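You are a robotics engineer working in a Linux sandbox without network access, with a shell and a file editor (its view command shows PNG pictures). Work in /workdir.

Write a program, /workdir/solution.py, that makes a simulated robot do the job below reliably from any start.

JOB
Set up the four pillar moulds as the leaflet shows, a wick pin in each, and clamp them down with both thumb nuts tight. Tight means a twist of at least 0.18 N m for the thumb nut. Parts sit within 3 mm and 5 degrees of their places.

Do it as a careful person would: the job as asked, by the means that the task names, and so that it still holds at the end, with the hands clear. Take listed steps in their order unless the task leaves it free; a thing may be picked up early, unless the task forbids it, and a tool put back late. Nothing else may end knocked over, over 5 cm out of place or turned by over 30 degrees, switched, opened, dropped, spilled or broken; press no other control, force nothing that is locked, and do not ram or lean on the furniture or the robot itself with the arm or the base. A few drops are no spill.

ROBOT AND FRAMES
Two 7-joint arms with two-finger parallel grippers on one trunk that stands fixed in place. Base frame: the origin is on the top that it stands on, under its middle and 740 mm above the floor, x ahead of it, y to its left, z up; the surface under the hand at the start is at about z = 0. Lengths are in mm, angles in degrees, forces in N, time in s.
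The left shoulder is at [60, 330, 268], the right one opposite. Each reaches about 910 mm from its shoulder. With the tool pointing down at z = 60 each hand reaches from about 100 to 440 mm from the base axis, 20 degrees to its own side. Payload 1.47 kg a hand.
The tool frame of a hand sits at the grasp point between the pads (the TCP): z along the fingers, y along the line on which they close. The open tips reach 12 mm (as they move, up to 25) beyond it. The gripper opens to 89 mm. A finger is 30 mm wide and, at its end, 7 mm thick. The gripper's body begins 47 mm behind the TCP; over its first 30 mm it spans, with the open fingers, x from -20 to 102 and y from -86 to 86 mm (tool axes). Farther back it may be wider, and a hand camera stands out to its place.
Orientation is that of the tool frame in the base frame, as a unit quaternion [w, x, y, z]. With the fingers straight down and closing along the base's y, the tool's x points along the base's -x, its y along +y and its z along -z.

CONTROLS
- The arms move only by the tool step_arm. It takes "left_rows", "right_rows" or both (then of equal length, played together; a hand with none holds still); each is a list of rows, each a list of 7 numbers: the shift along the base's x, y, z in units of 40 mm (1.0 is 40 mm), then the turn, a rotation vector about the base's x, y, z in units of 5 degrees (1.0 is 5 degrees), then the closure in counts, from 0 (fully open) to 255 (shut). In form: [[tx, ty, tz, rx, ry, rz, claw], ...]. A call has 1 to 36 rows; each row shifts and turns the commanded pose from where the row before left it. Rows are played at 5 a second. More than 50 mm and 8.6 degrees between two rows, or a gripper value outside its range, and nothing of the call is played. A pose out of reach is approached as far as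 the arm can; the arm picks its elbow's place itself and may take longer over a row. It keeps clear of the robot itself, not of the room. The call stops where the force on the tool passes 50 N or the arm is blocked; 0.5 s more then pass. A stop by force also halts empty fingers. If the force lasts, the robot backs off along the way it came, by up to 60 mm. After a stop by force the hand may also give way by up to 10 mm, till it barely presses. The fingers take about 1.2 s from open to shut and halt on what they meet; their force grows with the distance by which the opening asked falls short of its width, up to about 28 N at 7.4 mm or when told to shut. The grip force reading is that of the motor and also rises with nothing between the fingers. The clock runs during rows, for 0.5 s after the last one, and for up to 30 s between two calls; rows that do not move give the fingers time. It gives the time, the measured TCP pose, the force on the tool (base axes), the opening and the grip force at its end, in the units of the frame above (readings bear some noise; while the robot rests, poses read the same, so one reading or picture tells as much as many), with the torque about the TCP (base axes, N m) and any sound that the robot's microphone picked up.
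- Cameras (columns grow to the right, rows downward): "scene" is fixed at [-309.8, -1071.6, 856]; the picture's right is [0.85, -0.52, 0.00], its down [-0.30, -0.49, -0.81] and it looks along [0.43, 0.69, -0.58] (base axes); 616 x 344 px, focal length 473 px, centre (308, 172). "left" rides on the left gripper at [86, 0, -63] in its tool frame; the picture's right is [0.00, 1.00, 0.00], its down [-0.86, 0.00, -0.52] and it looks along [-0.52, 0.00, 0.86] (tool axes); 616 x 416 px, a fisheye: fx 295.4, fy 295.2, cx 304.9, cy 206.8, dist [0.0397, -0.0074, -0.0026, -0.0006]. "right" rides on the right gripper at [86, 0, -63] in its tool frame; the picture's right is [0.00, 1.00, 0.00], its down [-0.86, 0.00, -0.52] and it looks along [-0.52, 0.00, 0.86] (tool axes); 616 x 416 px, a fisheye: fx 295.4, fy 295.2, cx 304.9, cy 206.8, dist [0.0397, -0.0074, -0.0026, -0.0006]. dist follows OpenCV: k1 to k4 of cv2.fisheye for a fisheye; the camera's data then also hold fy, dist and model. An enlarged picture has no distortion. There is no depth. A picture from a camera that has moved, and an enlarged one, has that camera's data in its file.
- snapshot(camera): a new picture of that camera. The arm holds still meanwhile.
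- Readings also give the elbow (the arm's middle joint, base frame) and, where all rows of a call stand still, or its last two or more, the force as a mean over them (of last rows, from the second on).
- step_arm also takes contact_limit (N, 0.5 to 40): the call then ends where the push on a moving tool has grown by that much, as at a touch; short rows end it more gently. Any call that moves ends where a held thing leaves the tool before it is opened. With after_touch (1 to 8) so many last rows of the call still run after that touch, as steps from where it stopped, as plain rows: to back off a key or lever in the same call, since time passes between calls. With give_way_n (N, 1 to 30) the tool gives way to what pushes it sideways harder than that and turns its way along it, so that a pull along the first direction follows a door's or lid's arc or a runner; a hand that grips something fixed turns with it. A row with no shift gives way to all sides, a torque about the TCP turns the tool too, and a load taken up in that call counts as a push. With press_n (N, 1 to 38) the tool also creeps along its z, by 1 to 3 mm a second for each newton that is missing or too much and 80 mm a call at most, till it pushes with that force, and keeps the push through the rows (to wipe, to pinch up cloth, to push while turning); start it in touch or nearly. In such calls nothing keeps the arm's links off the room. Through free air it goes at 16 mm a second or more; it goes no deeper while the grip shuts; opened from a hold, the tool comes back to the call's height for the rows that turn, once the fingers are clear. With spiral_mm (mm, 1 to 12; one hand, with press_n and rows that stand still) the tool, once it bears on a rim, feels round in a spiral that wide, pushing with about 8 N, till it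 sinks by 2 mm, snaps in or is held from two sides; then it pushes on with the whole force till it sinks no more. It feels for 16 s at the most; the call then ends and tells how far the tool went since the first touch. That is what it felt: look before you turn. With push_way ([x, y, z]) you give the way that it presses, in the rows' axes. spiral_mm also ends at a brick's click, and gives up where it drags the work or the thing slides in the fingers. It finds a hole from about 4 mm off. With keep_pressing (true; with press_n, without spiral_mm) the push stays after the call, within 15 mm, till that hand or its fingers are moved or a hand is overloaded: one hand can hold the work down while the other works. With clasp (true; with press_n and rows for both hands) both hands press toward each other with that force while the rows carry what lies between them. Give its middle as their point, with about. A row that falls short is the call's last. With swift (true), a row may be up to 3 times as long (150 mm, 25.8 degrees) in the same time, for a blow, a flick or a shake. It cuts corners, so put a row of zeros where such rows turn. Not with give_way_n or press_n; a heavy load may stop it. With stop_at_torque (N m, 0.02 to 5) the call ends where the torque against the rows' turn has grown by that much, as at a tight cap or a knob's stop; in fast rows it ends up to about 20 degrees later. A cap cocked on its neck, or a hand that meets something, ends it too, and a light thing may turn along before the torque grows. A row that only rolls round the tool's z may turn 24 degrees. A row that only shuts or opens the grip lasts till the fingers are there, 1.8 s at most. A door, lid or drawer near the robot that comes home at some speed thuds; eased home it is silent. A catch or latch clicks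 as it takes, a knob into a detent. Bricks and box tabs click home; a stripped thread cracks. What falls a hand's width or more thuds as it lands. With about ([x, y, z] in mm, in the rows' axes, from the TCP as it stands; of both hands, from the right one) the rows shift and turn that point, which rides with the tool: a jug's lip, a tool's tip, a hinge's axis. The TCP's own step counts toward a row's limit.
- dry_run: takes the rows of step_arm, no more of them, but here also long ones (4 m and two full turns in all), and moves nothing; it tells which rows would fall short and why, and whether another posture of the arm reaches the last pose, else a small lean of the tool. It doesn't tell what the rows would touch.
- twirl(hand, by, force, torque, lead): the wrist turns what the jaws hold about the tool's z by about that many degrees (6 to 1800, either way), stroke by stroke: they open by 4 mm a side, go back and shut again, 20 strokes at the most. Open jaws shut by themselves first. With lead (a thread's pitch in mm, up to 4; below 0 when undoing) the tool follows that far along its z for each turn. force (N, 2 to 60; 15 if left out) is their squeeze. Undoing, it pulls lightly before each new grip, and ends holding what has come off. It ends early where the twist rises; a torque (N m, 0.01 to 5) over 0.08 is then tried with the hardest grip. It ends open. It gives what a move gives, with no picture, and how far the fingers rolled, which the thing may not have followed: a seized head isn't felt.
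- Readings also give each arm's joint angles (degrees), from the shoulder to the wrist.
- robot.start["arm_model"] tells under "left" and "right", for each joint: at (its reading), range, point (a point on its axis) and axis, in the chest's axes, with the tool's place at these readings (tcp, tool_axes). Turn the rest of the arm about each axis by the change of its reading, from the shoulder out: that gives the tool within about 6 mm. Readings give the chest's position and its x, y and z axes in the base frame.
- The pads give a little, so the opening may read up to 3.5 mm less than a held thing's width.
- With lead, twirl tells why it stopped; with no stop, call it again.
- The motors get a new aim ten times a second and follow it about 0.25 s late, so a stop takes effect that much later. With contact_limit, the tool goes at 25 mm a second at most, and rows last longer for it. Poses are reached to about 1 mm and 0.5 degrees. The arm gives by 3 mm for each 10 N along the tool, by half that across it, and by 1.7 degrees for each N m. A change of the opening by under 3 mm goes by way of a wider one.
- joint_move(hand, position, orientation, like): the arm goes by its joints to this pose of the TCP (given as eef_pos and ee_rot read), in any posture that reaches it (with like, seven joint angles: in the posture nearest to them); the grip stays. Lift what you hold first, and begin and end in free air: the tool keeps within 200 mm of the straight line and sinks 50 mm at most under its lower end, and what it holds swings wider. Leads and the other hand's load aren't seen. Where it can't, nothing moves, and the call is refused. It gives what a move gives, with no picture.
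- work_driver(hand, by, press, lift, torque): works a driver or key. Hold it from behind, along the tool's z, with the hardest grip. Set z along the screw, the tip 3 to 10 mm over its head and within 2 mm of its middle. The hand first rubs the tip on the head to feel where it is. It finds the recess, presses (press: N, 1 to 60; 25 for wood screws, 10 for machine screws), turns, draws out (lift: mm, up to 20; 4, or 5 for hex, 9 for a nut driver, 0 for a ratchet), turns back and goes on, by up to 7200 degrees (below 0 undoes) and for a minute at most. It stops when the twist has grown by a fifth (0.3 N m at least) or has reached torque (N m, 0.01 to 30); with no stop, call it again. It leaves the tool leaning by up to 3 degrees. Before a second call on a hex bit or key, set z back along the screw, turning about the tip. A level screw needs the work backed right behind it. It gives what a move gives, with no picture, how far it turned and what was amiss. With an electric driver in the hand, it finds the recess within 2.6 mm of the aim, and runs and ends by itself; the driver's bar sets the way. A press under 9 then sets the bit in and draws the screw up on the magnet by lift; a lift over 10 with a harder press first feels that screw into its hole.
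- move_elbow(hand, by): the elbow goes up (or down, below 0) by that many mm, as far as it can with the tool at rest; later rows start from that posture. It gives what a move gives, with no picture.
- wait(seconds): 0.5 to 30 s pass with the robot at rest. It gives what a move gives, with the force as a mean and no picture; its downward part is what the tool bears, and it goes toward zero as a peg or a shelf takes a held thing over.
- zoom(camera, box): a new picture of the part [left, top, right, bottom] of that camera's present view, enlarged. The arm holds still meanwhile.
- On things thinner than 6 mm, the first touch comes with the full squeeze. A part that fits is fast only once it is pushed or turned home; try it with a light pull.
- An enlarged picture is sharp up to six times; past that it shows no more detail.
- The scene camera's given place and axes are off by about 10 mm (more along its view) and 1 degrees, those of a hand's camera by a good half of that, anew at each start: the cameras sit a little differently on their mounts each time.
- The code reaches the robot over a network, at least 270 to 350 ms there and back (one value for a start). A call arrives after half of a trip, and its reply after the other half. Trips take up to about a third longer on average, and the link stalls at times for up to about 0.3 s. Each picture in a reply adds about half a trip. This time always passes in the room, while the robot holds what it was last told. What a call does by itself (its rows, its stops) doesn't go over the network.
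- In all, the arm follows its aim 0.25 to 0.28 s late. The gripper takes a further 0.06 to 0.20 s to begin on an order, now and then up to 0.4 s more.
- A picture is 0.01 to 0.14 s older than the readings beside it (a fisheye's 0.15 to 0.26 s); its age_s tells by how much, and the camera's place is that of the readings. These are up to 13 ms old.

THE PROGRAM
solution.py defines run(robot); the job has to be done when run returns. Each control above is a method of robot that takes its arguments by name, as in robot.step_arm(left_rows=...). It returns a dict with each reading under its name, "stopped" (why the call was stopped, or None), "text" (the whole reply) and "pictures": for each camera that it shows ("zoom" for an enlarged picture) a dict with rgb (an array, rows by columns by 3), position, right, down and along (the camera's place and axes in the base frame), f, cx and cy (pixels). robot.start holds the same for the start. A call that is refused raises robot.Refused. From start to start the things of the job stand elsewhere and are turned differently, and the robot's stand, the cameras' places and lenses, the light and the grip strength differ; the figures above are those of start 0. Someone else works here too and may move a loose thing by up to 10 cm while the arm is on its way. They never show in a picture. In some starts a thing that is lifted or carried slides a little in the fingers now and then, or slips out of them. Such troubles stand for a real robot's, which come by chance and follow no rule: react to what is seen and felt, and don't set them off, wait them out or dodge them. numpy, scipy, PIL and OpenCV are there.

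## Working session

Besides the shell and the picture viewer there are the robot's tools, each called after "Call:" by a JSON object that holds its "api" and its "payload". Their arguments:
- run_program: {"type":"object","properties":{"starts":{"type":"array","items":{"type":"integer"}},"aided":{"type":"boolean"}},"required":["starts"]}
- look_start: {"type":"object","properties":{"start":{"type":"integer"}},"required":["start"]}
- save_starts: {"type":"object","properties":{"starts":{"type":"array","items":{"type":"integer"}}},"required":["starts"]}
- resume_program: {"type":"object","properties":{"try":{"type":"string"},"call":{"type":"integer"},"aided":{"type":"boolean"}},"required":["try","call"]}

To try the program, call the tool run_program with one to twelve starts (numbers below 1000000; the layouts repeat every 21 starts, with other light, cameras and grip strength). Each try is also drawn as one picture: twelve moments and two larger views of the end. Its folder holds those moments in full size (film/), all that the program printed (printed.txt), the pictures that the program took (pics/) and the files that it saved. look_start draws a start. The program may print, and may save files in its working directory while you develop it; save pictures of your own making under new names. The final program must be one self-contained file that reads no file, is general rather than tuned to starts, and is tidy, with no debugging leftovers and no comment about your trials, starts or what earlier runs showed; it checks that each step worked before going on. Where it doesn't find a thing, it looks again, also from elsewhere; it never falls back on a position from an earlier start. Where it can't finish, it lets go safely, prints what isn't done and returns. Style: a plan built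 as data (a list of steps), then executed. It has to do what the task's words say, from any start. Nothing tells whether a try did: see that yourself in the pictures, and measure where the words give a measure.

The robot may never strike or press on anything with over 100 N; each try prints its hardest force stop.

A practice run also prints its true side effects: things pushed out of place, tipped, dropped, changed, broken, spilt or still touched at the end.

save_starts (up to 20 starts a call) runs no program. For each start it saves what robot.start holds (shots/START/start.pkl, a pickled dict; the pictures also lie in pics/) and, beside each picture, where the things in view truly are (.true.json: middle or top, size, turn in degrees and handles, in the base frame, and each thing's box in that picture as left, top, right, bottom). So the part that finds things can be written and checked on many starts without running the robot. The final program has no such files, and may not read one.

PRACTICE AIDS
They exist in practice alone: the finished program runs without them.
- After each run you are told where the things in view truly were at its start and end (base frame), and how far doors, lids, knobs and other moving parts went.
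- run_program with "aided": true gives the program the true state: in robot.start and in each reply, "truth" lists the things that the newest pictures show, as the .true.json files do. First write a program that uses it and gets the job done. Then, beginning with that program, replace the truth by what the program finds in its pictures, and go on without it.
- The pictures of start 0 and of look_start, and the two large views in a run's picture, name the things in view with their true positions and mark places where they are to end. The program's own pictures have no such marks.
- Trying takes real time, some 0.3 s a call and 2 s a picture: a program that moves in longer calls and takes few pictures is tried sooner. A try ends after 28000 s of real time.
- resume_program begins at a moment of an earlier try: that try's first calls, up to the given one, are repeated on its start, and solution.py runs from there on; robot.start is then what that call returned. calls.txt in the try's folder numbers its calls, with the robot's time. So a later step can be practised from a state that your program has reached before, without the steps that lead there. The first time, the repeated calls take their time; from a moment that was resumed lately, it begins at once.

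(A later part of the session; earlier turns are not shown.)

```bash
cd /workdir; cat src/j_job.py src/k_plan.py
```

```text
# ----------------------------------------------------------------- the steps

SUPPORT = {"pin": "foot", "tube": "foot", "cap": "tube"}
TIGHT = 0.28         # N m, well over the 0.18 that count as tight
SEATED = 2.2         # a part that is no higher than this over its seat is home


def sits_on(pose, seat):
    """Whether a part at this pose is down on a seat, which may have been pushed along a little."""
    return apart(pose.at, seat.at) < 6 and abs(pose.at[2] - seat.at[2]) < 2.8 and pose.lean < 4


class Job:
    """The state of the work, and the actions that the plan's steps name."""

    def __init__(self, robot):
        self.scene = Scene()
        self.hands = Hands(robot, self.scene)
        self.filled = {}         # the part in each place, by its kind and that place
        self.lost = []           # parts that have to be found again
        self.vouched = []        # parts that were studied closely during this step

    def seat(self, kind, place):
        along = 0 if kind == "bar" else place if kind == "nut" else RECESS_AT[place]
        return self.scene.plate.pose @ Pose([along, 0, SEAT_Z[kind]])

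    def loose(self):
        return [part for part in self.scene.parts if part not in self.filled.values() and part is not self.hands.load]

    def exposed(self):
        """The parts that no other covers."""
        stacks = {place: part for (_, place), part in self.filled.items()}
        return self.loose() + list(stacks.values())

    def vacate(self, part):
        self.filled = {key: other for key, other in self.filled.items() if other is not part}

    def move_plate(self, pose):
        change = pose @ self.scene.plate.pose.inverse()
        for part in [self.scene.plate, *self.filled.values()]:
            part.pose = change @ part.pose

    def move_stud(self, along, at):
        """Take the plate to lie with one stud at this place, and the other as near to its own as can be."""
        direction = unit((at - self.scene.plate.pose.apply([-along, 0, 0])) * [1, 1, 0]) * np.sign(along)
        self.move_plate(Pose(at * [1, 1, 0] - along * direction, turn_z(heading(direction))))

    def presence(self, part, views, span=3):
        """How well a part shows where it is thought to be; 1 if these views do not show that place."""
        freedoms = [*FLAT, TURN_Z] if part.kind in ("plate", "bar") or not part.upright else FLAT
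        found = fit(part.shape, part.pose, nearest_views(views, part.pose, 3), freedoms, [span, span, 1][:len(freedoms)],
                    self.scene.blocks([part]))
        return found.quality if found.share > 0.5 else 1.0

    def review(self, view, target):
        """Make sure that the parts round one that is about to be taken have not been moved."""
        for part in self.loose():
            if part is not target and part not in self.vouched and apart(part.pose.at, target.pose.at) < 180:
                quality = self.presence(part, [view])
                log("review", part, quality, quiet=quality > 0.5, view=view if quality < 0.5 else None, items=[(part.shape, part.pose)])
                if quality < 0.25:
                    raise Astray(part)

    # -- finding again

    def study(self, part, distant=()):
        """Look closely at a part from several sides to see just how it lies; tells whether it is there at all."""
        hands, side = self.hands, "left" if part.middle[1] > 0 else "right"
        points, along = part.outline(part.pose), np.concatenate(part.hulls())[:, 0]
        if part.kind == "bar":
            looks = [(points[along * end > 90], part.pose.yaw + flank * np.array([90, 60, 120, 30, 150]))
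                     for end, flank in ((-1, 1), (1, 1), (1, -1), (-1, -1))]
        else:
            looks = [(points, heading(part.middle - SHOULDER[side]) + angle + np.array([0, 25, -25]))
                     for angle in np.array([60, 180, 300]) + (0, 40, -40)[self.vouched.count(part) % 3]]
        close, wide = [], []
        for points, yaws in looks:
            hands.use(side)
            view = hands.look_at(np.vstack([points + 12, points - 12]), yaws, 140)
            if view:
                close.append(view)
                wide.append(hands.arm.snapshot())
        views = close if len(close) > 1 else close + nearest_views(distant, part.pose)
        found = lie_of(part, views, self.scene.blocks_near(part, part.middle))
        for view in close:
            log("study", part, found.pose.at, found.pose.yaw, found.pose.lean, found.quality, found.share, view=view, items=[(part.shape, found.pose)])
        if found.quality < SURE or found.share < (0.2 if part.kind == "bar" else 0.5) \
                or part.kind in RINGS and not has_its_colour(part, found.pose, views):
            return False
        part.pose = found.pose
        self.vouched.append(part)
        self.scene.carve(wide)
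        self.scene.clutter.forget([Block(part.middle, 30, 0)] if part.kind == "bar" else part.blocks())
        return True

    def search(self, part, views, free, tried):
        """Study the places where a part may be, but for those `tried` before; tells whether it was found."""
        was, known = part.pose, [other for other in self.scene.parts if other not in self.lost]
        stayed = part in self.filled.values() or self.presence(part, views) > 0.35
        for poses in (lambda: [was] * stayed, lambda: likely_poses(part, views, known, free)[:4]):
            for part.pose in poses():
                if all(name != str(part) or np.linalg.norm(at - part.middle) > 10 for name, at in tried):
                    if self.study(part, views) and not any(other.coincides(part) for other in known):
                        if np.linalg.norm(part.middle - part.middle_at(was)) > 4 or part.pose.lean > 6:
                            self.vacate(part)
                        return True
                    tried.append((str(part), part.middle))
        part.pose = was
        return False

    def look_again(self):
        """Find the parts that have gone astray, and any other that is no longer in its place."""
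        scene, views, tried = self.scene, [], []
        for twist, count in ((0, 4), (35, 16), (-35, 16)):
            views += station_views(self.hands, twist, self.lost[0].middle, count)
            if scene.plate in self.lost or self.presence(scene.plate, views) < 0.45:
                found = Part("plate")
                if not locate([found], views):
                    self.move_plate(found.pose)
            self.lost += [part for part in self.exposed() if part not in self.lost and self.presence(part, views) < 0.35]
            self.lost = [part for part in self.lost if part is not scene.plate]
            log("again", [str(part) for part in self.lost])
            free = (MAP[..., 0] > -100) & (clear_of_leaflet(scene.leaflet, MAP) > 14)
            if twist >= 0:
                free &= scene.clutter.distance(MAP) > 2
            for part in list(self.lost):
                if self.search(part, views, free, tried) or part in self.filled.values():
                    self.lost.remove(part)
            if not self.lost:
                return
        raise Stuck(f"the {self.lost[0]} is nowhere to be seen")

    def recover(self, trouble):
        """Get the hand free and the picture of the scene right after something went wrong."""
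        hands = self.hands
        if isinstance(trouble, Astray) and trouble.part not in self.lost:
            self.lost.append(trouble.part)
        if hands.load and not hands.holds_on():
            at = hands.load_pose.at
            hands.load.pose = Pose([*at[:2], self.scene.floor(at)], turn_z(hands.load_pose.yaw))
            self.lost = [hands.load] + [part for part in self.lost if part is not hands.load]
            hands.load = None
        hands.withdraw()
        if hands.load:
            hands.put_aside()
        if self.lost:
            self.look_again()
        else:
            hands.park()

    # -- fetching

    def take(self, grasp):
        self.hands.take(grasp, self.review, 0.2 if grasp.part in self.vouched else 0.5)

    def fetch(self, kind, colour, seat):
        """Take a loose part of this kind, by a grasp that also suits its seat; gives the tool pose there."""
        hands = self.hands
        parts = [part for part in self.loose() if part.kind == kind and part.colour in (None, colour)]
        for _ in range(8):
            strays = [part for part in self.loose() if self.is_on_plate(part)]
            if strays:
                self.shift(strays)
                continue
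            if kind == "bar" and not self.study(parts[0]):
                raise Astray(parts[0])
            tilts = (0,) if kind == "nut" else [tilt for tilt in TILTS if abs(tilt) <= 20]
            options = [grasps(self.scene, part, seat, tilts, hands.side) for part in parts if part.upright]
            options = min(filter(None, options), key=lambda options: options[0].cost, default=None)
            grasp = options and options[0].cost < 45 and hands.approach(options)
            if grasp:
                self.take(grasp)
                return grasp.drop
            self.shift(parts)
        raise Trouble(f"no grasp brings the {parts[0]} to its place")

    def is_on_plate(self, part):
        plate = self.scene.plate
        return part is not plate and plate.blocks()[0].beside(part.outline(part.pose)).min() < 0

    def in_the_way(self, part):
        """The neighbours of a part that keep the fingers from it."""
        def has_grasp(gone):
            return bool(grasps(self.scene.without(gone), part, None, TILTS[::2], self.hands.side))

        near = [other for other in self.exposed() if other.kind != "plate" and other is not part
                and min(block.beside(part.middle) for block in other.blocks()) < 130]
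        if not near or not has_grasp(near):
            return []
        for other in sorted(near, key=lambda other: (other in self.loose(), -apart(other.middle, part.middle))):
            if has_grasp([one for one in near if one is not other]):
                near.remove(other)
        return near

    def shift(self, parts, make_room=True):
        """Stand one of these parts on a free spot, where it is easier to take; or else one that is in their way."""
        hands = self.hands
        options = [grasps(self.scene, part, None, TILTS, hands.side) for part in parts]
        for choice in sorted(filter(None, options), key=lambda options: options[0].cost):
            grasp = hands.approach(choice)
            if grasp:
                self.take(grasp)
                self.vacate(grasp.part)
                hands.put_aside()
                if not grasp.part.upright and not self.study(grasp.part):
                    raise Astray(grasp.part)
                return
        neighbours = make_room and self.in_the_way(parts[0])
        if not neighbours:
            raise Astray(parts[0], "is out of the fingers' reach")
        self.shift(neighbours, False)

    def study_studs(self):
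        """Look closely at the tops of both studs, and take the plate's place from them."""
        hands = self.hands
        hands.use("left" if self.scene.of_kind("bar")[0].pose.at[1] > 0 else "right")
        for along in (-STUD_AT, STUD_AT):
            top = self.scene.plate.pose @ Pose([along, 0, STUD_TOP])
            points = top.apply([[10, 10, 0], [-10, -10, 0], [10, -10, -24], [-10, 10, -24]])
            view = hands.look_at(points, tool_yaw(hands.arm.pose) + np.array([0, 45, -45, 90, -90, 180]), 60)
            found = fit(STUD_SHAPE, top, [view] if view else [], FLAT, [6, 6], guesses=3)
            log("stud", found.pose.at - top.at, found.quality, view=view, items=[(STUD_SHAPE, found.pose)])
            if found.quality < 0.45:
                raise Astray(self.scene.plate)
            self.move_stud(along, found.pose.at)

    # -- setting in

    def find_seat(self, kind, place):
        """The seat's pose, as a picture from over it shows what the part goes into."""
        seat, plate = self.seat(kind, place), self.scene.plate
        if kind == "bar":
            return seat
        support = self.filled.get((SUPPORT.get(kind), place), plate)
        shape, pose = (STUD_SHAPE, seat.shifted(UP * (STUD_TOP - seat.at[2]))) if kind == "nut" else (support.shape, support.pose)
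        view = self.hands.look_past_load(Pose([*seat.at[:2], ENTRY_Z[kind]]).apply(36 * np.vstack([np.eye(3), -np.eye(3)]) * [1, 1, 0.5]))
        blocks = [block for block in self.scene.blocks([self.hands.load, support]) if not block.is_under(seat.at)]
        found = fit(shape, pose, [view], FLAT, [6, 6], blocks, guesses=3)
        log("seat", found.pose.at - pose.at, found.quality, found.points, view=view, items=[(shape, found.pose)])
        if found.quality < 0.45:
            raise Astray(support)
        if kind == "nut":
            self.move_stud(place, found.pose.at)
        elif support is plate:
            self.move_plate(plate.pose.shifted(found.pose.at - pose.at))
        else:
            support.pose = found.pose
            return Pose([*support.pose.at[:2], seat.at[2]], seat.axes)
        return self.seat(kind, place)

    def bring(self, kind, place, drop):
        """Carry the load over its seat and let it down till it touches; gives the seat."""
        hands, arm, seat = self.hands, self.hands.arm, self.seat(kind, place)
        stack = max([ENTRY_Z[kind]] + [block.top for block in self.scene.blocks([hands.load]) if block.is_under(seat.at)])

        def over(height):
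            return hands.tool_for(seat, drop).shifted(UP * (height - seat.at[2]))

        high = over(max(stack + 30, 95))          # lower down, a stud may hide the load
        if apart(arm.pose.at, high.at) < 12:
            arm.move(Pose([*arm.pose.at[:2], high.at[2]], arm.pose.axes), high, stride=25)
        else:
            hands.travel(high)
        hands.measure_load()
        if not rated(self.scene, hands.load, arm.side, [over(seat.at[2] + 1)], 3, seat.at):
            raise Trouble(f"the {hands.load} has slid too far in the fingers")
        arm.move(over(stack + 30))
        seat = self.find_seat(kind, place)
        ready = over(ENTRY_Z[kind] + 4)
        arm.move(over(stack + 27), over(ENTRY_Z[kind] + 20), stride=25)
        if not arm.feel(ready, 5):
            arm.settle(ready)
            log("ready", arm.pose.at - ready.at, turn_between(ready.axes, arm.pose.axes))
            arm.feel(over(seat.at[2] - (30 if kind == "pin" else 6)), 5, 2.5)
        log("touch", arm.pose.at - over(seat.at[2]).at, arm.reading("ft_force"))
        return seat

    def push_home(self, seat, search):
        """Tell whether the load is on its seat, after a light push and, if allowed, a search by touch."""
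        hands, arm, kind = self.hands, self.hands.arm, self.hands.load.kind

        def gap():
            return hands.load_pose.at[2] - seat.at[2]

        for _ in range(3):
            if gap() > SEATED / 2 and arm.reading("ft_force")[2] < 5:
                arm.still(4, press_n=8, push_way=[0, 0, -1])
                log("press", gap(), arm.reading("ft_force"))
        entered = gap() < ENTRY_Z[kind] - SEAT_Z[kind] - 1
        if gap() > SEATED and (search or entered):
            arm.still(2, press_n=10, spiral_mm=2 if entered else 3, push_way=[0, 0, -1])
            log("spiral", gap(), arm.reading("ft_force"), self.hands.link.readings["stopped"])
        if not hands.holds_on():
            raise Astray(hands.load)
        return -5 < gap() <= (10 if kind == "bar" else SEATED)

    def confirm(self, part, seat):
        """See that a part which was let go stands on its seat."""
        hands, points = self.hands, part.outline(seat)
        for angle in (None, 70, -140):
            if part.kind == "bar":
                view = hands.look_at(points, [seat.yaw + 90, seat.yaw - 90], 110 + (angle or 0) / 3) and hands.arm.snapshot()
            else:
                view = hands.arm.zoom(points) if angle is None else hands.look_at(points, [tool_yaw(hands.arm.pose) + angle])
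            blocks = self.scene.blocks_near(part, seat.at)
            found = fit(part.shape, part.pose, [view] if view else [], [*FLAT, SHIFT_Z, TURN_X, TURN_Y], [4, 4, 3, 0, 0], blocks, 4)
            log("check", found.pose.at - seat.at, found.pose.lean, found.quality, view=view, items=[(part.shape, found.pose)])
            if found.quality > SURE and sits_on(found.pose, seat):
                part.pose = fit(part.shape, seat, [view], FLAT, [4, 4], blocks, 3).pose if part.kind != "bar" else seat
                return
        if found.quality < 0.7:
            raise Astray(part)
        part.pose = found.pose
        raise Trouble(f"the {part} is not on its seat")

    def insert(self, kind, place):
        """Fetch a part and put it on its seat, where the hand still holds it; gives the part and the seat."""
        drop = self.fetch(kind, place, self.seat(kind, place))
        part = self.hands.load
        for attempt in range(4):
            seat = self.bring(kind, place, drop)
            if self.push_home(seat, attempt > 0):
                return part, Pose(seat.at, turn_z(self.hands.load_pose.yaw))
        raise Trouble(f"the {part} would not go in")

    def set_in(self, kind, place):
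        """Put a part of this kind in its place, unless one turns out to sit there."""
        for part in self.loose():
            if part.kind == kind and part.colour in (None, place) and sits_on(part.pose, self.seat(kind, place)):
                self.filled[kind, place] = part
                return
        if kind == "bar":
            self.study_studs()
        part, seat = self.insert(kind, place)
        self.hands.let_go()
        part.pose = seat
        self.confirm(part, seat)
        self.filled[kind, place] = part

    # -- the nuts

    def gauge(self, place):
        """Find the nut under the open fingers from two sides; gives how far it stands over the bar."""
        arm, nut = self.hands.arm, self.filled["nut", place]
        points = np.vstack([nut.outline(nut.pose) + 5 * way for way in (-1, 1)])
        views = [arm.zoom(points)]
        arm.play(arm.rows_along([arm.pose.nudged(TURN_Z * (100 if spin(arm.side, arm.pose) < 180 else -100))]))
        views.append(arm.zoom(points))
        found = fit(nut.shape, nut.pose, views, [*FLAT, SHIFT_Z], [6, 6, 6], guesses=3)
        for view in views:
            log("gauge", found.pose.at - nut.pose.at, found.pose.at[2], found.quality, view=view, items=[(nut.shape, found.pose)])
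        if found.quality < 0.45:
            raise Astray(nut)
        self.move_stud(place, found.pose.at)
        nut.pose = found.pose
        return nut.pose.at[2] - CLAMPED_Z

    def go_to_nut(self, place):
        """Bring the open fingers over a nut on its stud, unless they are round it."""
        hands, nut = self.hands, self.filled["nut", place]
        if not hands.arm or apart(hands.arm.pose.at, nut.pose.at) > 8 or hands.arm.pose.at[2] > nut.top + 30:
            options = grasps(self.scene, nut, None, (0,), hands.side)
            if not options or not hands.approach(options):
                raise Trouble("the fingers cannot get at the nut")
            self.gauge(place)

    def turn_nut(self, place, degrees, **options):
        """Put the fingers round a nut and turn it; tells whether the twist rose, and how far it has yet to go."""
        arm, nut = self.hands.arm, self.filled["nut", place]
        grip = grip_pose(nut, Pose(nut.pose.at, turn_z(tool_yaw(arm.pose))), GRIP_Z["nut"], 0)
        arm.feel(grip, 6)
        arm.settle(grip, 0.5)
        stopped = arm.twirl(degrees, **options) or ""
        return "twist" in stopped or "too hard" in stopped, self.gauge(place)

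    def screw_on(self, kind, place):
        """Put a nut on its stud and start it on the thread."""
        nut, seat = self.insert(kind, place)
        nut.pose, self.hands.load = seat, None
        self.filled[kind, place] = nut
        self.hands.arm.twirl(450)
        self.gauge(place)

    def run_down(self, kind, place):
        """Screw a nut down till it all but meets the bar; alone, it would lever the other end up."""
        self.go_to_nut(place)
        gap = self.filled[kind, place].pose.at[2] - CLAMPED_Z
        for _ in range(8):
            if gap < 1.1:
                return
            bound, gap = self.turn_nut(place, min(900, 360 * (gap - 0.6) / PITCH))
            if bound and gap > 3:
                _, gap = self.turn_nut(place, -400)
            elif bound:
                return
        raise Trouble("the nut does not run down its thread")

    def tighten(self, kind, place):
        self.go_to_nut(place)
        for _ in range(3):
            bound, gap = self.turn_nut(place, 720, torque=TIGHT)
            if bound and gap < 2:
                return
        raise Trouble("the nut does not come tight")


# ------------------------------------------------------------------ the plan

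@dataclass(eq=False)
class Step:
    action: object       # the method of Job that does it
    kind: str
    place: object = None
    done: bool = False

    def __str__(self):
        where = {-STUD_AT: " at the red end", STUD_AT: " at the blue end", None: ""}.get(self.place, f" of the {self.place} mould")
        return f"{self.action.__name__.replace('_', ' ')} the {self.kind}{where}"


def make_plan():
    """The leaflet's steps.  The nuts are tightened in turn, and the first once more."""
    return [*(Step(Job.set_in, kind, colour) for kind in ("foot", "pin", "tube", "cap") for colour in COLOURS),
            Step(Job.set_in, "bar"),
            *(Step(action, "nut", stud) for stud in (-STUD_AT, STUD_AT) for action in (Job.screw_on, Job.run_down)),
            *(Step(Job.tighten, "nut", stud) for stud in (STUD_AT, -STUD_AT, STUD_AT))]


ATTEMPTS = 6


def remaining(job, plan):
    """The steps still to do; one whose part is no longer in its place is open again."""
    for step in plan:
        step.done = (step.kind, step.place) in job.filled and (step.done or step.action in (Job.set_in, Job.screw_on))
    return [step for step in plan if not step.done]


def work(job, plan):
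    """Do the first open step till none is left."""
    failures = dict.fromkeys(plan, 0)
    trouble = None
    while remaining(job, plan):
        step = remaining(job, plan)[0]
        try:
            if trouble:
                job.recover(trouble)
                trouble = None
            else:
                log("STEP", step, job=job)
                step.action(job, step.kind, step.place)
                step.done = True
                job.vouched.clear()
        except Trouble as new:
            print(f"{step}: {new}")
            log("TROUBLE", new)
            trouble = new
            failures[step] += 1
            if failures[step] >= ATTEMPTS:
                raise Stuck(f"could not {step}") from new


def clear_away(hands, refused):
    """Put down what is still held, and take the hands out of the way, as far as that can be done."""
    def put_down():
        if hands.load and hands.holds_on():
            hands.put_aside()

    def set_down_here():
        if hands.load and hands.holds_on():
            hands.arm.feel(hands.arm.pose.shifted(-UP * hands.arm.pose.at[2]), 4)
            hands.let_go()
        hands.load = None

    for action in (hands.withdraw, put_down, set_down_here, hands.withdraw, hands.park):
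        try:
            action()
        except (Trouble, refused) as reason:
            print(f"While clearing away: {reason}.")


def run(robot):
    job, plan = Job(robot), make_plan()
    try:
        survey(job.hands)
        work(job, plan)
    except (Stuck, Trouble, robot.Refused) as reason:
        print(f"Stopped: {reason}.")
    clear_away(job.hands, robot.Refused)
    undone = dict.fromkeys(map(str, remaining(job, plan)))
    print(f"Not done: {'; '.join(undone)}." if undone else "The moulds are set up and clamped.")
```

```bash
cd /workdir; cat src/h_hands.py src/i_survey.py
```

```text
# --------------------------------------------------- carrying and setting down

MIRROR = {"left": 1, "right": -1}
SAFE_Z = 118.0       # finger tips at this height pass over every loose part
PIN_SWING = 2.3      # from the camera, a pin's disc that has swung farther looks just like one that has slid


class Unclear(Trouble):
    """A picture does not tell how a part sits in the fingers."""


class Astray(Trouble):
    """A part is not where it was thought to be."""

    def __init__(self, part, how="is not where it was"):
        super().__init__(f"the {part} {how}")
        self.part = part


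def rest_pose(side):
    return tool_pose([200, 700 * MIRROR[side], 380], -110 * MIRROR[side])


class Hands:
    """Both arms, one at work and the other out of the way, and what the working one holds."""

    def __init__(self, robot, scene):
        self.link, self.scene = Link(robot), scene
        self.arms = {side: Arm(self.link, side) for side in SIDES}
        self.arm = None
        self.load = self.hold = None       # the part in the hand, and its pose in the tool frame
        self.failed = []                   # the grasps that were tried in vain

    @property
    def side(self):
        return self.arm and self.arm.side

    def unfold(self):
        """Bring both arms from wherever they are to their rest poses."""
        for arm in self.arms.values():
            arm.move(Pose([*arm.pose.at[:2], max(arm.pose.at[2], 360)], arm.pose.axes))
        waiting = [side for side in SIDES[::-1] if not self.arms[side].jump(rest_pose(side))]
        if not all(self.arms[side].jump(rest_pose(side)) for side in waiting):
            raise Trouble("the arms found no way to their rest poses")

    def park(self):
        """Take the working arm out of the way, and leave it in an easy posture."""
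        arm = self.arm
        if arm and (not self.try_travel(rest_pose(arm.side)) or arm.is_wound_up(15)):
            self.rise(380)
            if not arm.jump(rest_pose(arm.side)) and apart(arm.pose.at, rest_pose(arm.side).at) > 20:
                raise Trouble(f"the {arm.side} arm found no way aside")
        self.arm = None

    def use(self, side):
        if self.arm is not self.arms[side] or self.arm.is_wound_up(55):
            log("park", self.arm and (self.arm.side, self.arm.reading("joint angles")), quiet=self.arm is not self.arms[side])
            self.park()
        self.arm = self.arms[side]

    def rise(self, height):
        """Go straight up."""
        pose = self.arm.pose
        if pose.at[2] < height:
            self.arm.play(self.arm.rows_along([pose.shifted(UP * min(20, height - pose.at[2]))], 10))
            outward = (pose.at - SHOULDER[self.side]) * [1, 1, 0]
            at = pose.at + unit(outward) * 20 * (np.linalg.norm(outward) < 150)
            self.arm.play(self.arm.rows_along([Pose([*at[:2], height], pose.axes)]))

    def withdraw(self):
        """Lift the hand clear; fingers that hold no known load are first opened a little."""
        if self.arm:
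            if self.load is None and self.arm.claw > 250:
                self.arm.set_fingers(min(self.arm.opening + 14, FULL_OPENING))
            self.rise(250 if self.load else 200)

    def body(self):
        """Points all over the hand and its load, in the tool frame."""
        points = hand_points(round(max(self.arm.opening, FULL_OPENING - CLAW_STEP * self.arm.claw)), 10)
        return np.vstack([points, self.hold.apply(surface(self.load.hulls(), 8))]) if self.load else points

    def route(self, goal, onward=()):
        """A clear way to a pose from which the arm can go on through the `onward` poses, or None."""
        arm = self.arm
        for poses in islice(routes(self.scene, arm.side, arm.pose, goal, self.body(), self.load), 4):
            if arm.reaches([*poses[::1 + len(poses) // 12], *poses[-2:], *onward]):
                return poses
        return None

    def try_travel(self, goal, onward=()):
        poses = self.route(goal, onward)
        if poses:
            self.arm.move(*poses)
        return bool(poses)

    def travel(self, goal):
        if not self.try_travel(goal):
            raise Trouble(f"the {self.arm.side} arm found no route")

    def look_at(self, points, yaws, height=75.0):
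        """An enlarged picture of these points from above, with the first of the tool yaws that will do; or None."""
        side = self.arm.side
        self.arm.aim_fingers(FULL_OPENING)
        middle = np.array([*(points.min(axis=0) + points.max(axis=0))[:2] / 2, max(points[:, 2].max() + height, 175)])
        middle += unit((middle - SHOULDER[side]) * [1, 1, 0]) * max(INNER_REACH - apart(middle, SHOULDER[side]), 0)
        for yaw in yaws:
            goal = tool_pose(middle + turn_z(yaw) @ [15, 0, 0], yaw)
            if 8 < spin(side, goal) < 352 and self.scene.room(goal.apply(self.body()), self.scene.blocks()) > 10 \
                    and self.try_travel(goal):
                return self.arm.zoom(points)
        return None

    def sight(self, part, pick, least):
        """Find a part under the hand anew; gives the view and the pose for the grip, moved along with the part."""
        view = self.arm.snapshot()
        freedoms, spans = (ways(pick, "y"), [2]) if part.kind == "bar" else (FLAT, [5, 5])
        found = fit(part.shape, part.pose, [view], freedoms, spans, self.scene.blocks_near(part, part.pose.at))
        log("see", part, found.pose.at - part.pose.at, found.quality, view=view, items=[(part.shape, found.pose)])
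        if found.share < 0.15:       # it is hidden from here
            return view, pick
        if found.quality < least:
            raise Astray(part)
        if found.quality > 0.5:
            pick, part.pose = pick.shifted(found.pose.at - part.pose.at), found.pose
        return view, pick

    def approach(self, options):
        """Go over the part by the first of the grasps that the arm can carry through, and give that one."""
        options = sorted(options, key=lambda grasp: grasp.cost + 15 * sum(map(grasp.is_like, self.failed)))
        first = options[0].side
        for grasp in [*[option for option in options if option.side == first][:5], *options[:12]]:
            self.use(grasp.side)
            self.arm.aim_fingers(open_width(grasp.part, grasp.play))
            lowest = grasp.pick.apply(self.body())[:, 2].min()
            onward = [grasp.pick]
            if grasp.drop:
                onward += [*arc(grasp.side, grasp.pick, grasp.drop, 230, 0)[::6], grasp.drop.shifted(UP * 90), grasp.drop]
            if self.try_travel(grasp.pick.shifted(UP * (max(SAFE_Z, grasp.part.top + 10) - lowest)), onward):
                log("==", grasp.part, grasp.side, grasp.cost, tool_yaw(grasp.pick), 180 - grasp.pick.lean, self.link.readings["time"], self.arm.reading("joint angles").round())
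                return grasp
        return None

    def take(self, grasp, review, least):
        """Take a part from the pose over it, if it shows there with the `least` quality; `review` is given that view."""
        part, arm = grasp.part, self.arm
        self.failed.append(grasp)
        view, pick = self.sight(part, grasp.pick, least)
        review(view, part)
        over = UP * (part.top + 8 - pick.apply(self.body())[:, 2].min())
        if arm.pose.at[2] > (pick.at + over)[2] + 30:
            arm.move(pick.shifted(over))
            _, pick = self.sight(part, pick, 0.6 * least)
        arm.settle(pick.shifted(over), 0.7)
        if arm.feel(pick, 6):
            log("bump", arm.pose.at - pick.at, arm.reading("ft_force"))
            if arm.pose.at[2] > pick.at[2] + 2.5:
                raise Astray(part)
            arm.move(arm.pose.shifted(0.5 * UP))
        arm.settle(Pose([*pick.at[:2], arm.pose.at[2]], pick.axes), 1.1)
        arm.set_fingers(0)
        log("grip", arm.opening, arm.reading("finger_force"), arm.pose.at - pick.at, arm.reading("ft_force"))
        if abs(arm.opening + 1.2 - part.width) > 3.2:
            raise Astray(part)
        self.load, self.hold = part, part.hold_in(arm.pose)
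        self.failed.pop()
        arm.move(arm.pose.shifted(UP * 12), stride=6)

    @property
    def load_pose(self):
        return self.arm.pose @ self.hold

    def holds_on(self):
        return self.arm.opening > self.load.width - 4

    def measure_load(self):
        """Find how the part sits in the fingers now, as it may have slid.  Of the bar, too little shows for that."""
        part, points = self.load, self.load.outline(self.load_pose)
        if not self.holds_on():
            raise Astray(part)
        if part.kind == "bar":
            return
        view = self.arm.zoom(np.vstack([points, points - UP * 14]))
        view.open_pixels = view.frame_mask()
        tool, shape = view.tool, HELD_PIN_SHAPE if part.kind == "pin" else part.shape
        pads, across = tool.apply(UP * 12), tool.axes[:, 1]
        names = {"pin": "zy", "nut": "zyY"}.get(part.kind, "zyYx")     # what the picture can tell apart

        def attempt(names, slide, rock, span):
            pose = Pose(pads - UP * slide, turn(across * rock)) @ (tool @ self.hold).shifted(-pads)
            freedoms = dict(z=SHIFT_Z, y=ways(tool, "y")[0], x=ways(tool, "x")[0], Y=turning(across, pads, pose))
            spans = dict(z=span, y=0.2 * span * (part.kind == "pin"), x=0.6 * span, Y=span)
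            return fit(shape, pose, [view], [freedoms[name] for name in names], [spans[name] for name in names], guesses=3)

        if part.kind == "pin":
            found = attempt("yY", 0, 0, 5)
            hold = tool.inverse() @ found.pose
            log("swing", hold.at - self.hold.at, found.quality, view=view, items=[(shape, found.pose)])
            if found.quality > 0.6 and -7 < hold.at[0] - self.hold.at[0] < PIN_SWING:
                self.hold = hold
                return
        slides = [slide for slide in (0, 7, 14, 21, 28) if slide <= part.height * 0.8 + 4]
        fits = [attempt(names, 0, 0, 0)]
        if fits[0].quality < 0.85:
            fits += [attempt(names, slide, 0, 5) for slide in slides]
        if max(found.quality for found in fits) < (0.5 if part.kind == "pin" else 0.85):
            fits += [attempt("zyY" if part.kind == "pin" else names, slide, rock, 5)
                     for slide in slides[:2] for rock in (0, 8, -8)]
        found = max(fits, key=lambda found: found.quality - 0.06 * min(np.linalg.norm(found.pose.at - fits[0].pose.at), 1.4))
        log("hold", (tool.inverse() @ found.pose).at - self.hold.at, turn_between(self.hold.axes, (tool.inverse() @ found.pose).axes), fits[0].quality, found.quality, view=view, items=[(shape, found.pose)])
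        if found.quality >= 0.5:
            self.hold = tool.inverse() @ found.pose
        if found.quality < 0.5 or part.kind == "pin":
            raise Unclear(f"the {part} does not sit well in the fingers")

    def look_past_load(self, points):
        """An enlarged picture of these points, with the load blanked from it."""
        view = self.arm.zoom(points)
        view.blank(view.open_pixels, self.load.hulls(), self.load_pose)
        return view

    def tool_for(self, seat, like):
        """The tool pose near `like` that brings the load upright onto a seat."""
        held = like @ self.hold
        axes = turn(unit(np.cross(held.axes[:, 2], UP)) * held.lean) @ held.axes
        if self.load.kind == "bar":
            axes = turn_z(held.yaw + wrap(2 * (seat.yaw - held.yaw)) / 2)
        return Pose(seat.at, axes) @ self.hold.inverse()

    def let_go(self):
        """Open the fingers and draw them off the load, first along themselves if one lies under it."""
        part, arm = self.load, self.arm
        part.pose, self.load = self.load_pose, None
        rolled = abs(arm.pose.axes[2, 1]) > 0.3
        arm.set_fingers(open_width(part, 3 if rolled else 5))
        start = arm.pose.shifted(-arm.pose.axes[:, 2] * 18 * rolled)
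        clear = start.shifted(UP * (part.top + 6 - start.apply(self.body())[:, 2].min()))
        arm.play(arm.rows_along([start, clear][not rolled:], 4 if rolled else 12) + [[0, 0, 0.6, 0, 0, 0, arm.claw]])

    def resting(self, spot, axes):
        """The pose in which a tool of this orientation brings its load down on a spot of the table."""
        load = Pose(0 * UP, axes) @ self.hold
        fingers = hand_points(open_width(self.load, 3), 5) @ axes[2]
        low = min(self.load.outline(load)[:, 2].min(), fingers.min() - 1.2)
        return Pose([*(spot - load.apply(UP * self.load.height / 2))[:2], -low], axes)

    def put_aside(self):
        """Set the load down on a free spot of the table; if not upright, then so that it can be righted from there."""
        part, scene, side = self.load, self.scene, self.side
        body, blocks = self.hold.apply(surface(part.hulls(), 8)), scene.blocks([part])

        def drops(spot, quarters, axes):
            tools = [self.resting(spot, turn_z(yaw) @ axes) for yaw in range(0, 360, 10)]
            tools = [tool for tool in tools if tool.apply(body)[:, 2].min() < 9 and scene.room(tool.apply(body) + UP, blocks) > 15]
            for tool, _ in sorted(rated(scene, part, side, tools, 3, spot), key=lambda option: option[1])[::4]:
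                part.pose = (tool @ self.hold).shifted(-UP * tool.apply(body)[:, 2].min())
                if not quarters or any(grasp.cost < QUARTER_COST * quarters - 25 for grasp in grasps(scene, part, None, (40, 50), side)):
                    yield spot, tool

        for quarters, axes in landings(part, self.hold):
            options = (islice(drops(spot, quarters, axes), 2) for spot in free_spots(scene, part, side)[:90:3])
            for spot, drop in islice(chain.from_iterable(options), 8):
                if self.try_travel(drop.shifted(UP * 65), [drop]):
                    return self.lower_onto(spot, drop)
        raise Trouble(f"there is no place to put the {part} down")

    def lower_onto(self, spot, drop):
        part, arm = self.load, self.arm
        try:
            self.measure_load()
        except Unclear:
            pass                                  # it is let down by touch all the same
        options = [turn_z(tool_yaw(drop)) @ axes for _, axes in landings(part, self.hold)]
        options = [axes for axes in options if np.linalg.norm(turn_between(axes, drop.axes)) < 12] or [drop.axes]
        down = self.resting(spot, options[0])
        arm.move(down.shifted(UP * 30), stride=25)
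        arm.settle(down.shifted(UP * 30), 0.8)
        standing = part.outline(down @ self.hold)[:, 2].min() < 0.5
        arm.feel(down.shifted(-UP * down.apply(hand_points(round(part.width), 5))[:, 2].min() * standing), 4, 2.5)
        if not self.holds_on():
            raise Astray(part)
        self.let_go()
        part.pose = part.pose.shifted(-UP * part.outline(part.pose)[:, 2].min())
        if part.kind == "bar":
            part.pose = Pose(part.middle * [1, 1, 0], turn_z(part.pose.yaw))


# ---------------------------------------------------------------- the survey

STATIONS = [(330, 520, 200), (130, 560, 130), (450, 430, 60), (590, 400, 180), (330, 250, 180), (170, 100, 170),
            (350, 0, 90), (430, 130, 20)]        # x, y and tool yaw of the left camera; the right one's are mirrored
STATION_Z, STATION_TILT = 410.0, 20.0


def station_pose(side, station, twist):
    x, y, yaw = station
    tool = tool_pose(np.zeros(3), (yaw + twist) * MIRROR[side], STATION_TILT)
    return tool.shifted([x, y * MIRROR[side], STATION_Z] - tool.apply(CAMERA_ON_TOOL.at))


def station_views(hands, twist=0, near=None, count=2 * len(STATIONS)):
    """Pictures from over the table: from all stations, or from those nearest to a point."""
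    poses = [(side, station_pose(side, station, twist)) for side in SIDES[::-1] for station in STATIONS]
    if near is not None:
        reach = sorted(apart(pose.at, near) for _, pose in poses)[count - 1]
        poses = [(side, pose) for side, pose in poses if apart(pose.at, near) <= reach]
    views = []
    for side, pose in sorted(poses, key=lambda item: hands.arms[item[0]] is not hands.arm):
        hands.use(side)
        hands.arm.aim_fingers(FULL_OPENING)
        if hands.try_travel(pose):
            views.append(hands.arm.snapshot())
            log("station", side, view=views[-1])
    return views


def close_views(hands, side):
    """Enlarged pictures of one coloured part from all round, to calibrate a camera on."""
    hands.use(side)
    rings = [part for part in hands.scene.parts if part.kind in RINGS]
    views = []
    for ring in sorted(rings, key=lambda ring: apart(ring.pose.at, (270, 30 * MIRROR[side])))[:3]:
        direction = heading(ring.pose.at - SHOULDER[side])
        points = ring.pose.apply(np.concatenate(ring.hulls()) * 1.3)
        for angle in (30, 130, 230, 330):
            view = hands.look_at(points, [direction + angle], 160)
            if view and fit(ring.shape, ring.pose, [view], FLAT, [5, 5]).quality > 0.5:
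                views.append(view)
                log("close", side, view=view, items=[(ring.shape, ring.pose)])
        if len(views) >= 3:
            break
    return views


def survey(hands):
    """Calibrate the cameras and find the kit, the leaflet and whatever else takes up room."""
    scene, mounts = hands.scene, [arm.mount for arm in hands.arms.values()]
    hands.unfold()
    views = station_views(hands)
    rings = rough_rings(views)
    learn_mounts(mounts, views, rings, ((16, 0.3), (6, 0.5), (3, 0.7)))
    groups = [[Part(kind, colour) for kind in RINGS for colour in COLOURS], [Part("plate")],
              [Part("tube", colour) for colour in COLOURS], [Part("bar")], [Part("pin") for _ in range(4)],
              [Part("nut") for _ in range(2)]]
    parts, scene.leaflet = [], find_leaflet(views)
    for twist in (35, -35, None):
        for index, group in enumerate(groups):
            groups[index] = locate(group, views, parts, clear_of_leaflet(scene.leaflet, MAP) > 10)
            parts += [part for part in group if part not in groups[index]]
        missing = [str(part) for group in groups for part in group]
        if not missing:
            break
        if twist is None:
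            raise Stuck(f"not found: {', '.join(missing)}")
        views += station_views(hands, twist)
    scene.parts = parts
    log("leaflet", scene.leaflet.at, scene.leaflet.yaw)
    scene.carve(views)
    for side in sorted(SIDES, key=lambda side: side != hands.arm.side):
        views += close_views(hands, side)
    learn_mounts(mounts, views, [part for part in parts if part.kind in RINGS], ((5, 0.6), (1.5, 0.7)))
    log("mounts", *[mount.error for mount in mounts])
```

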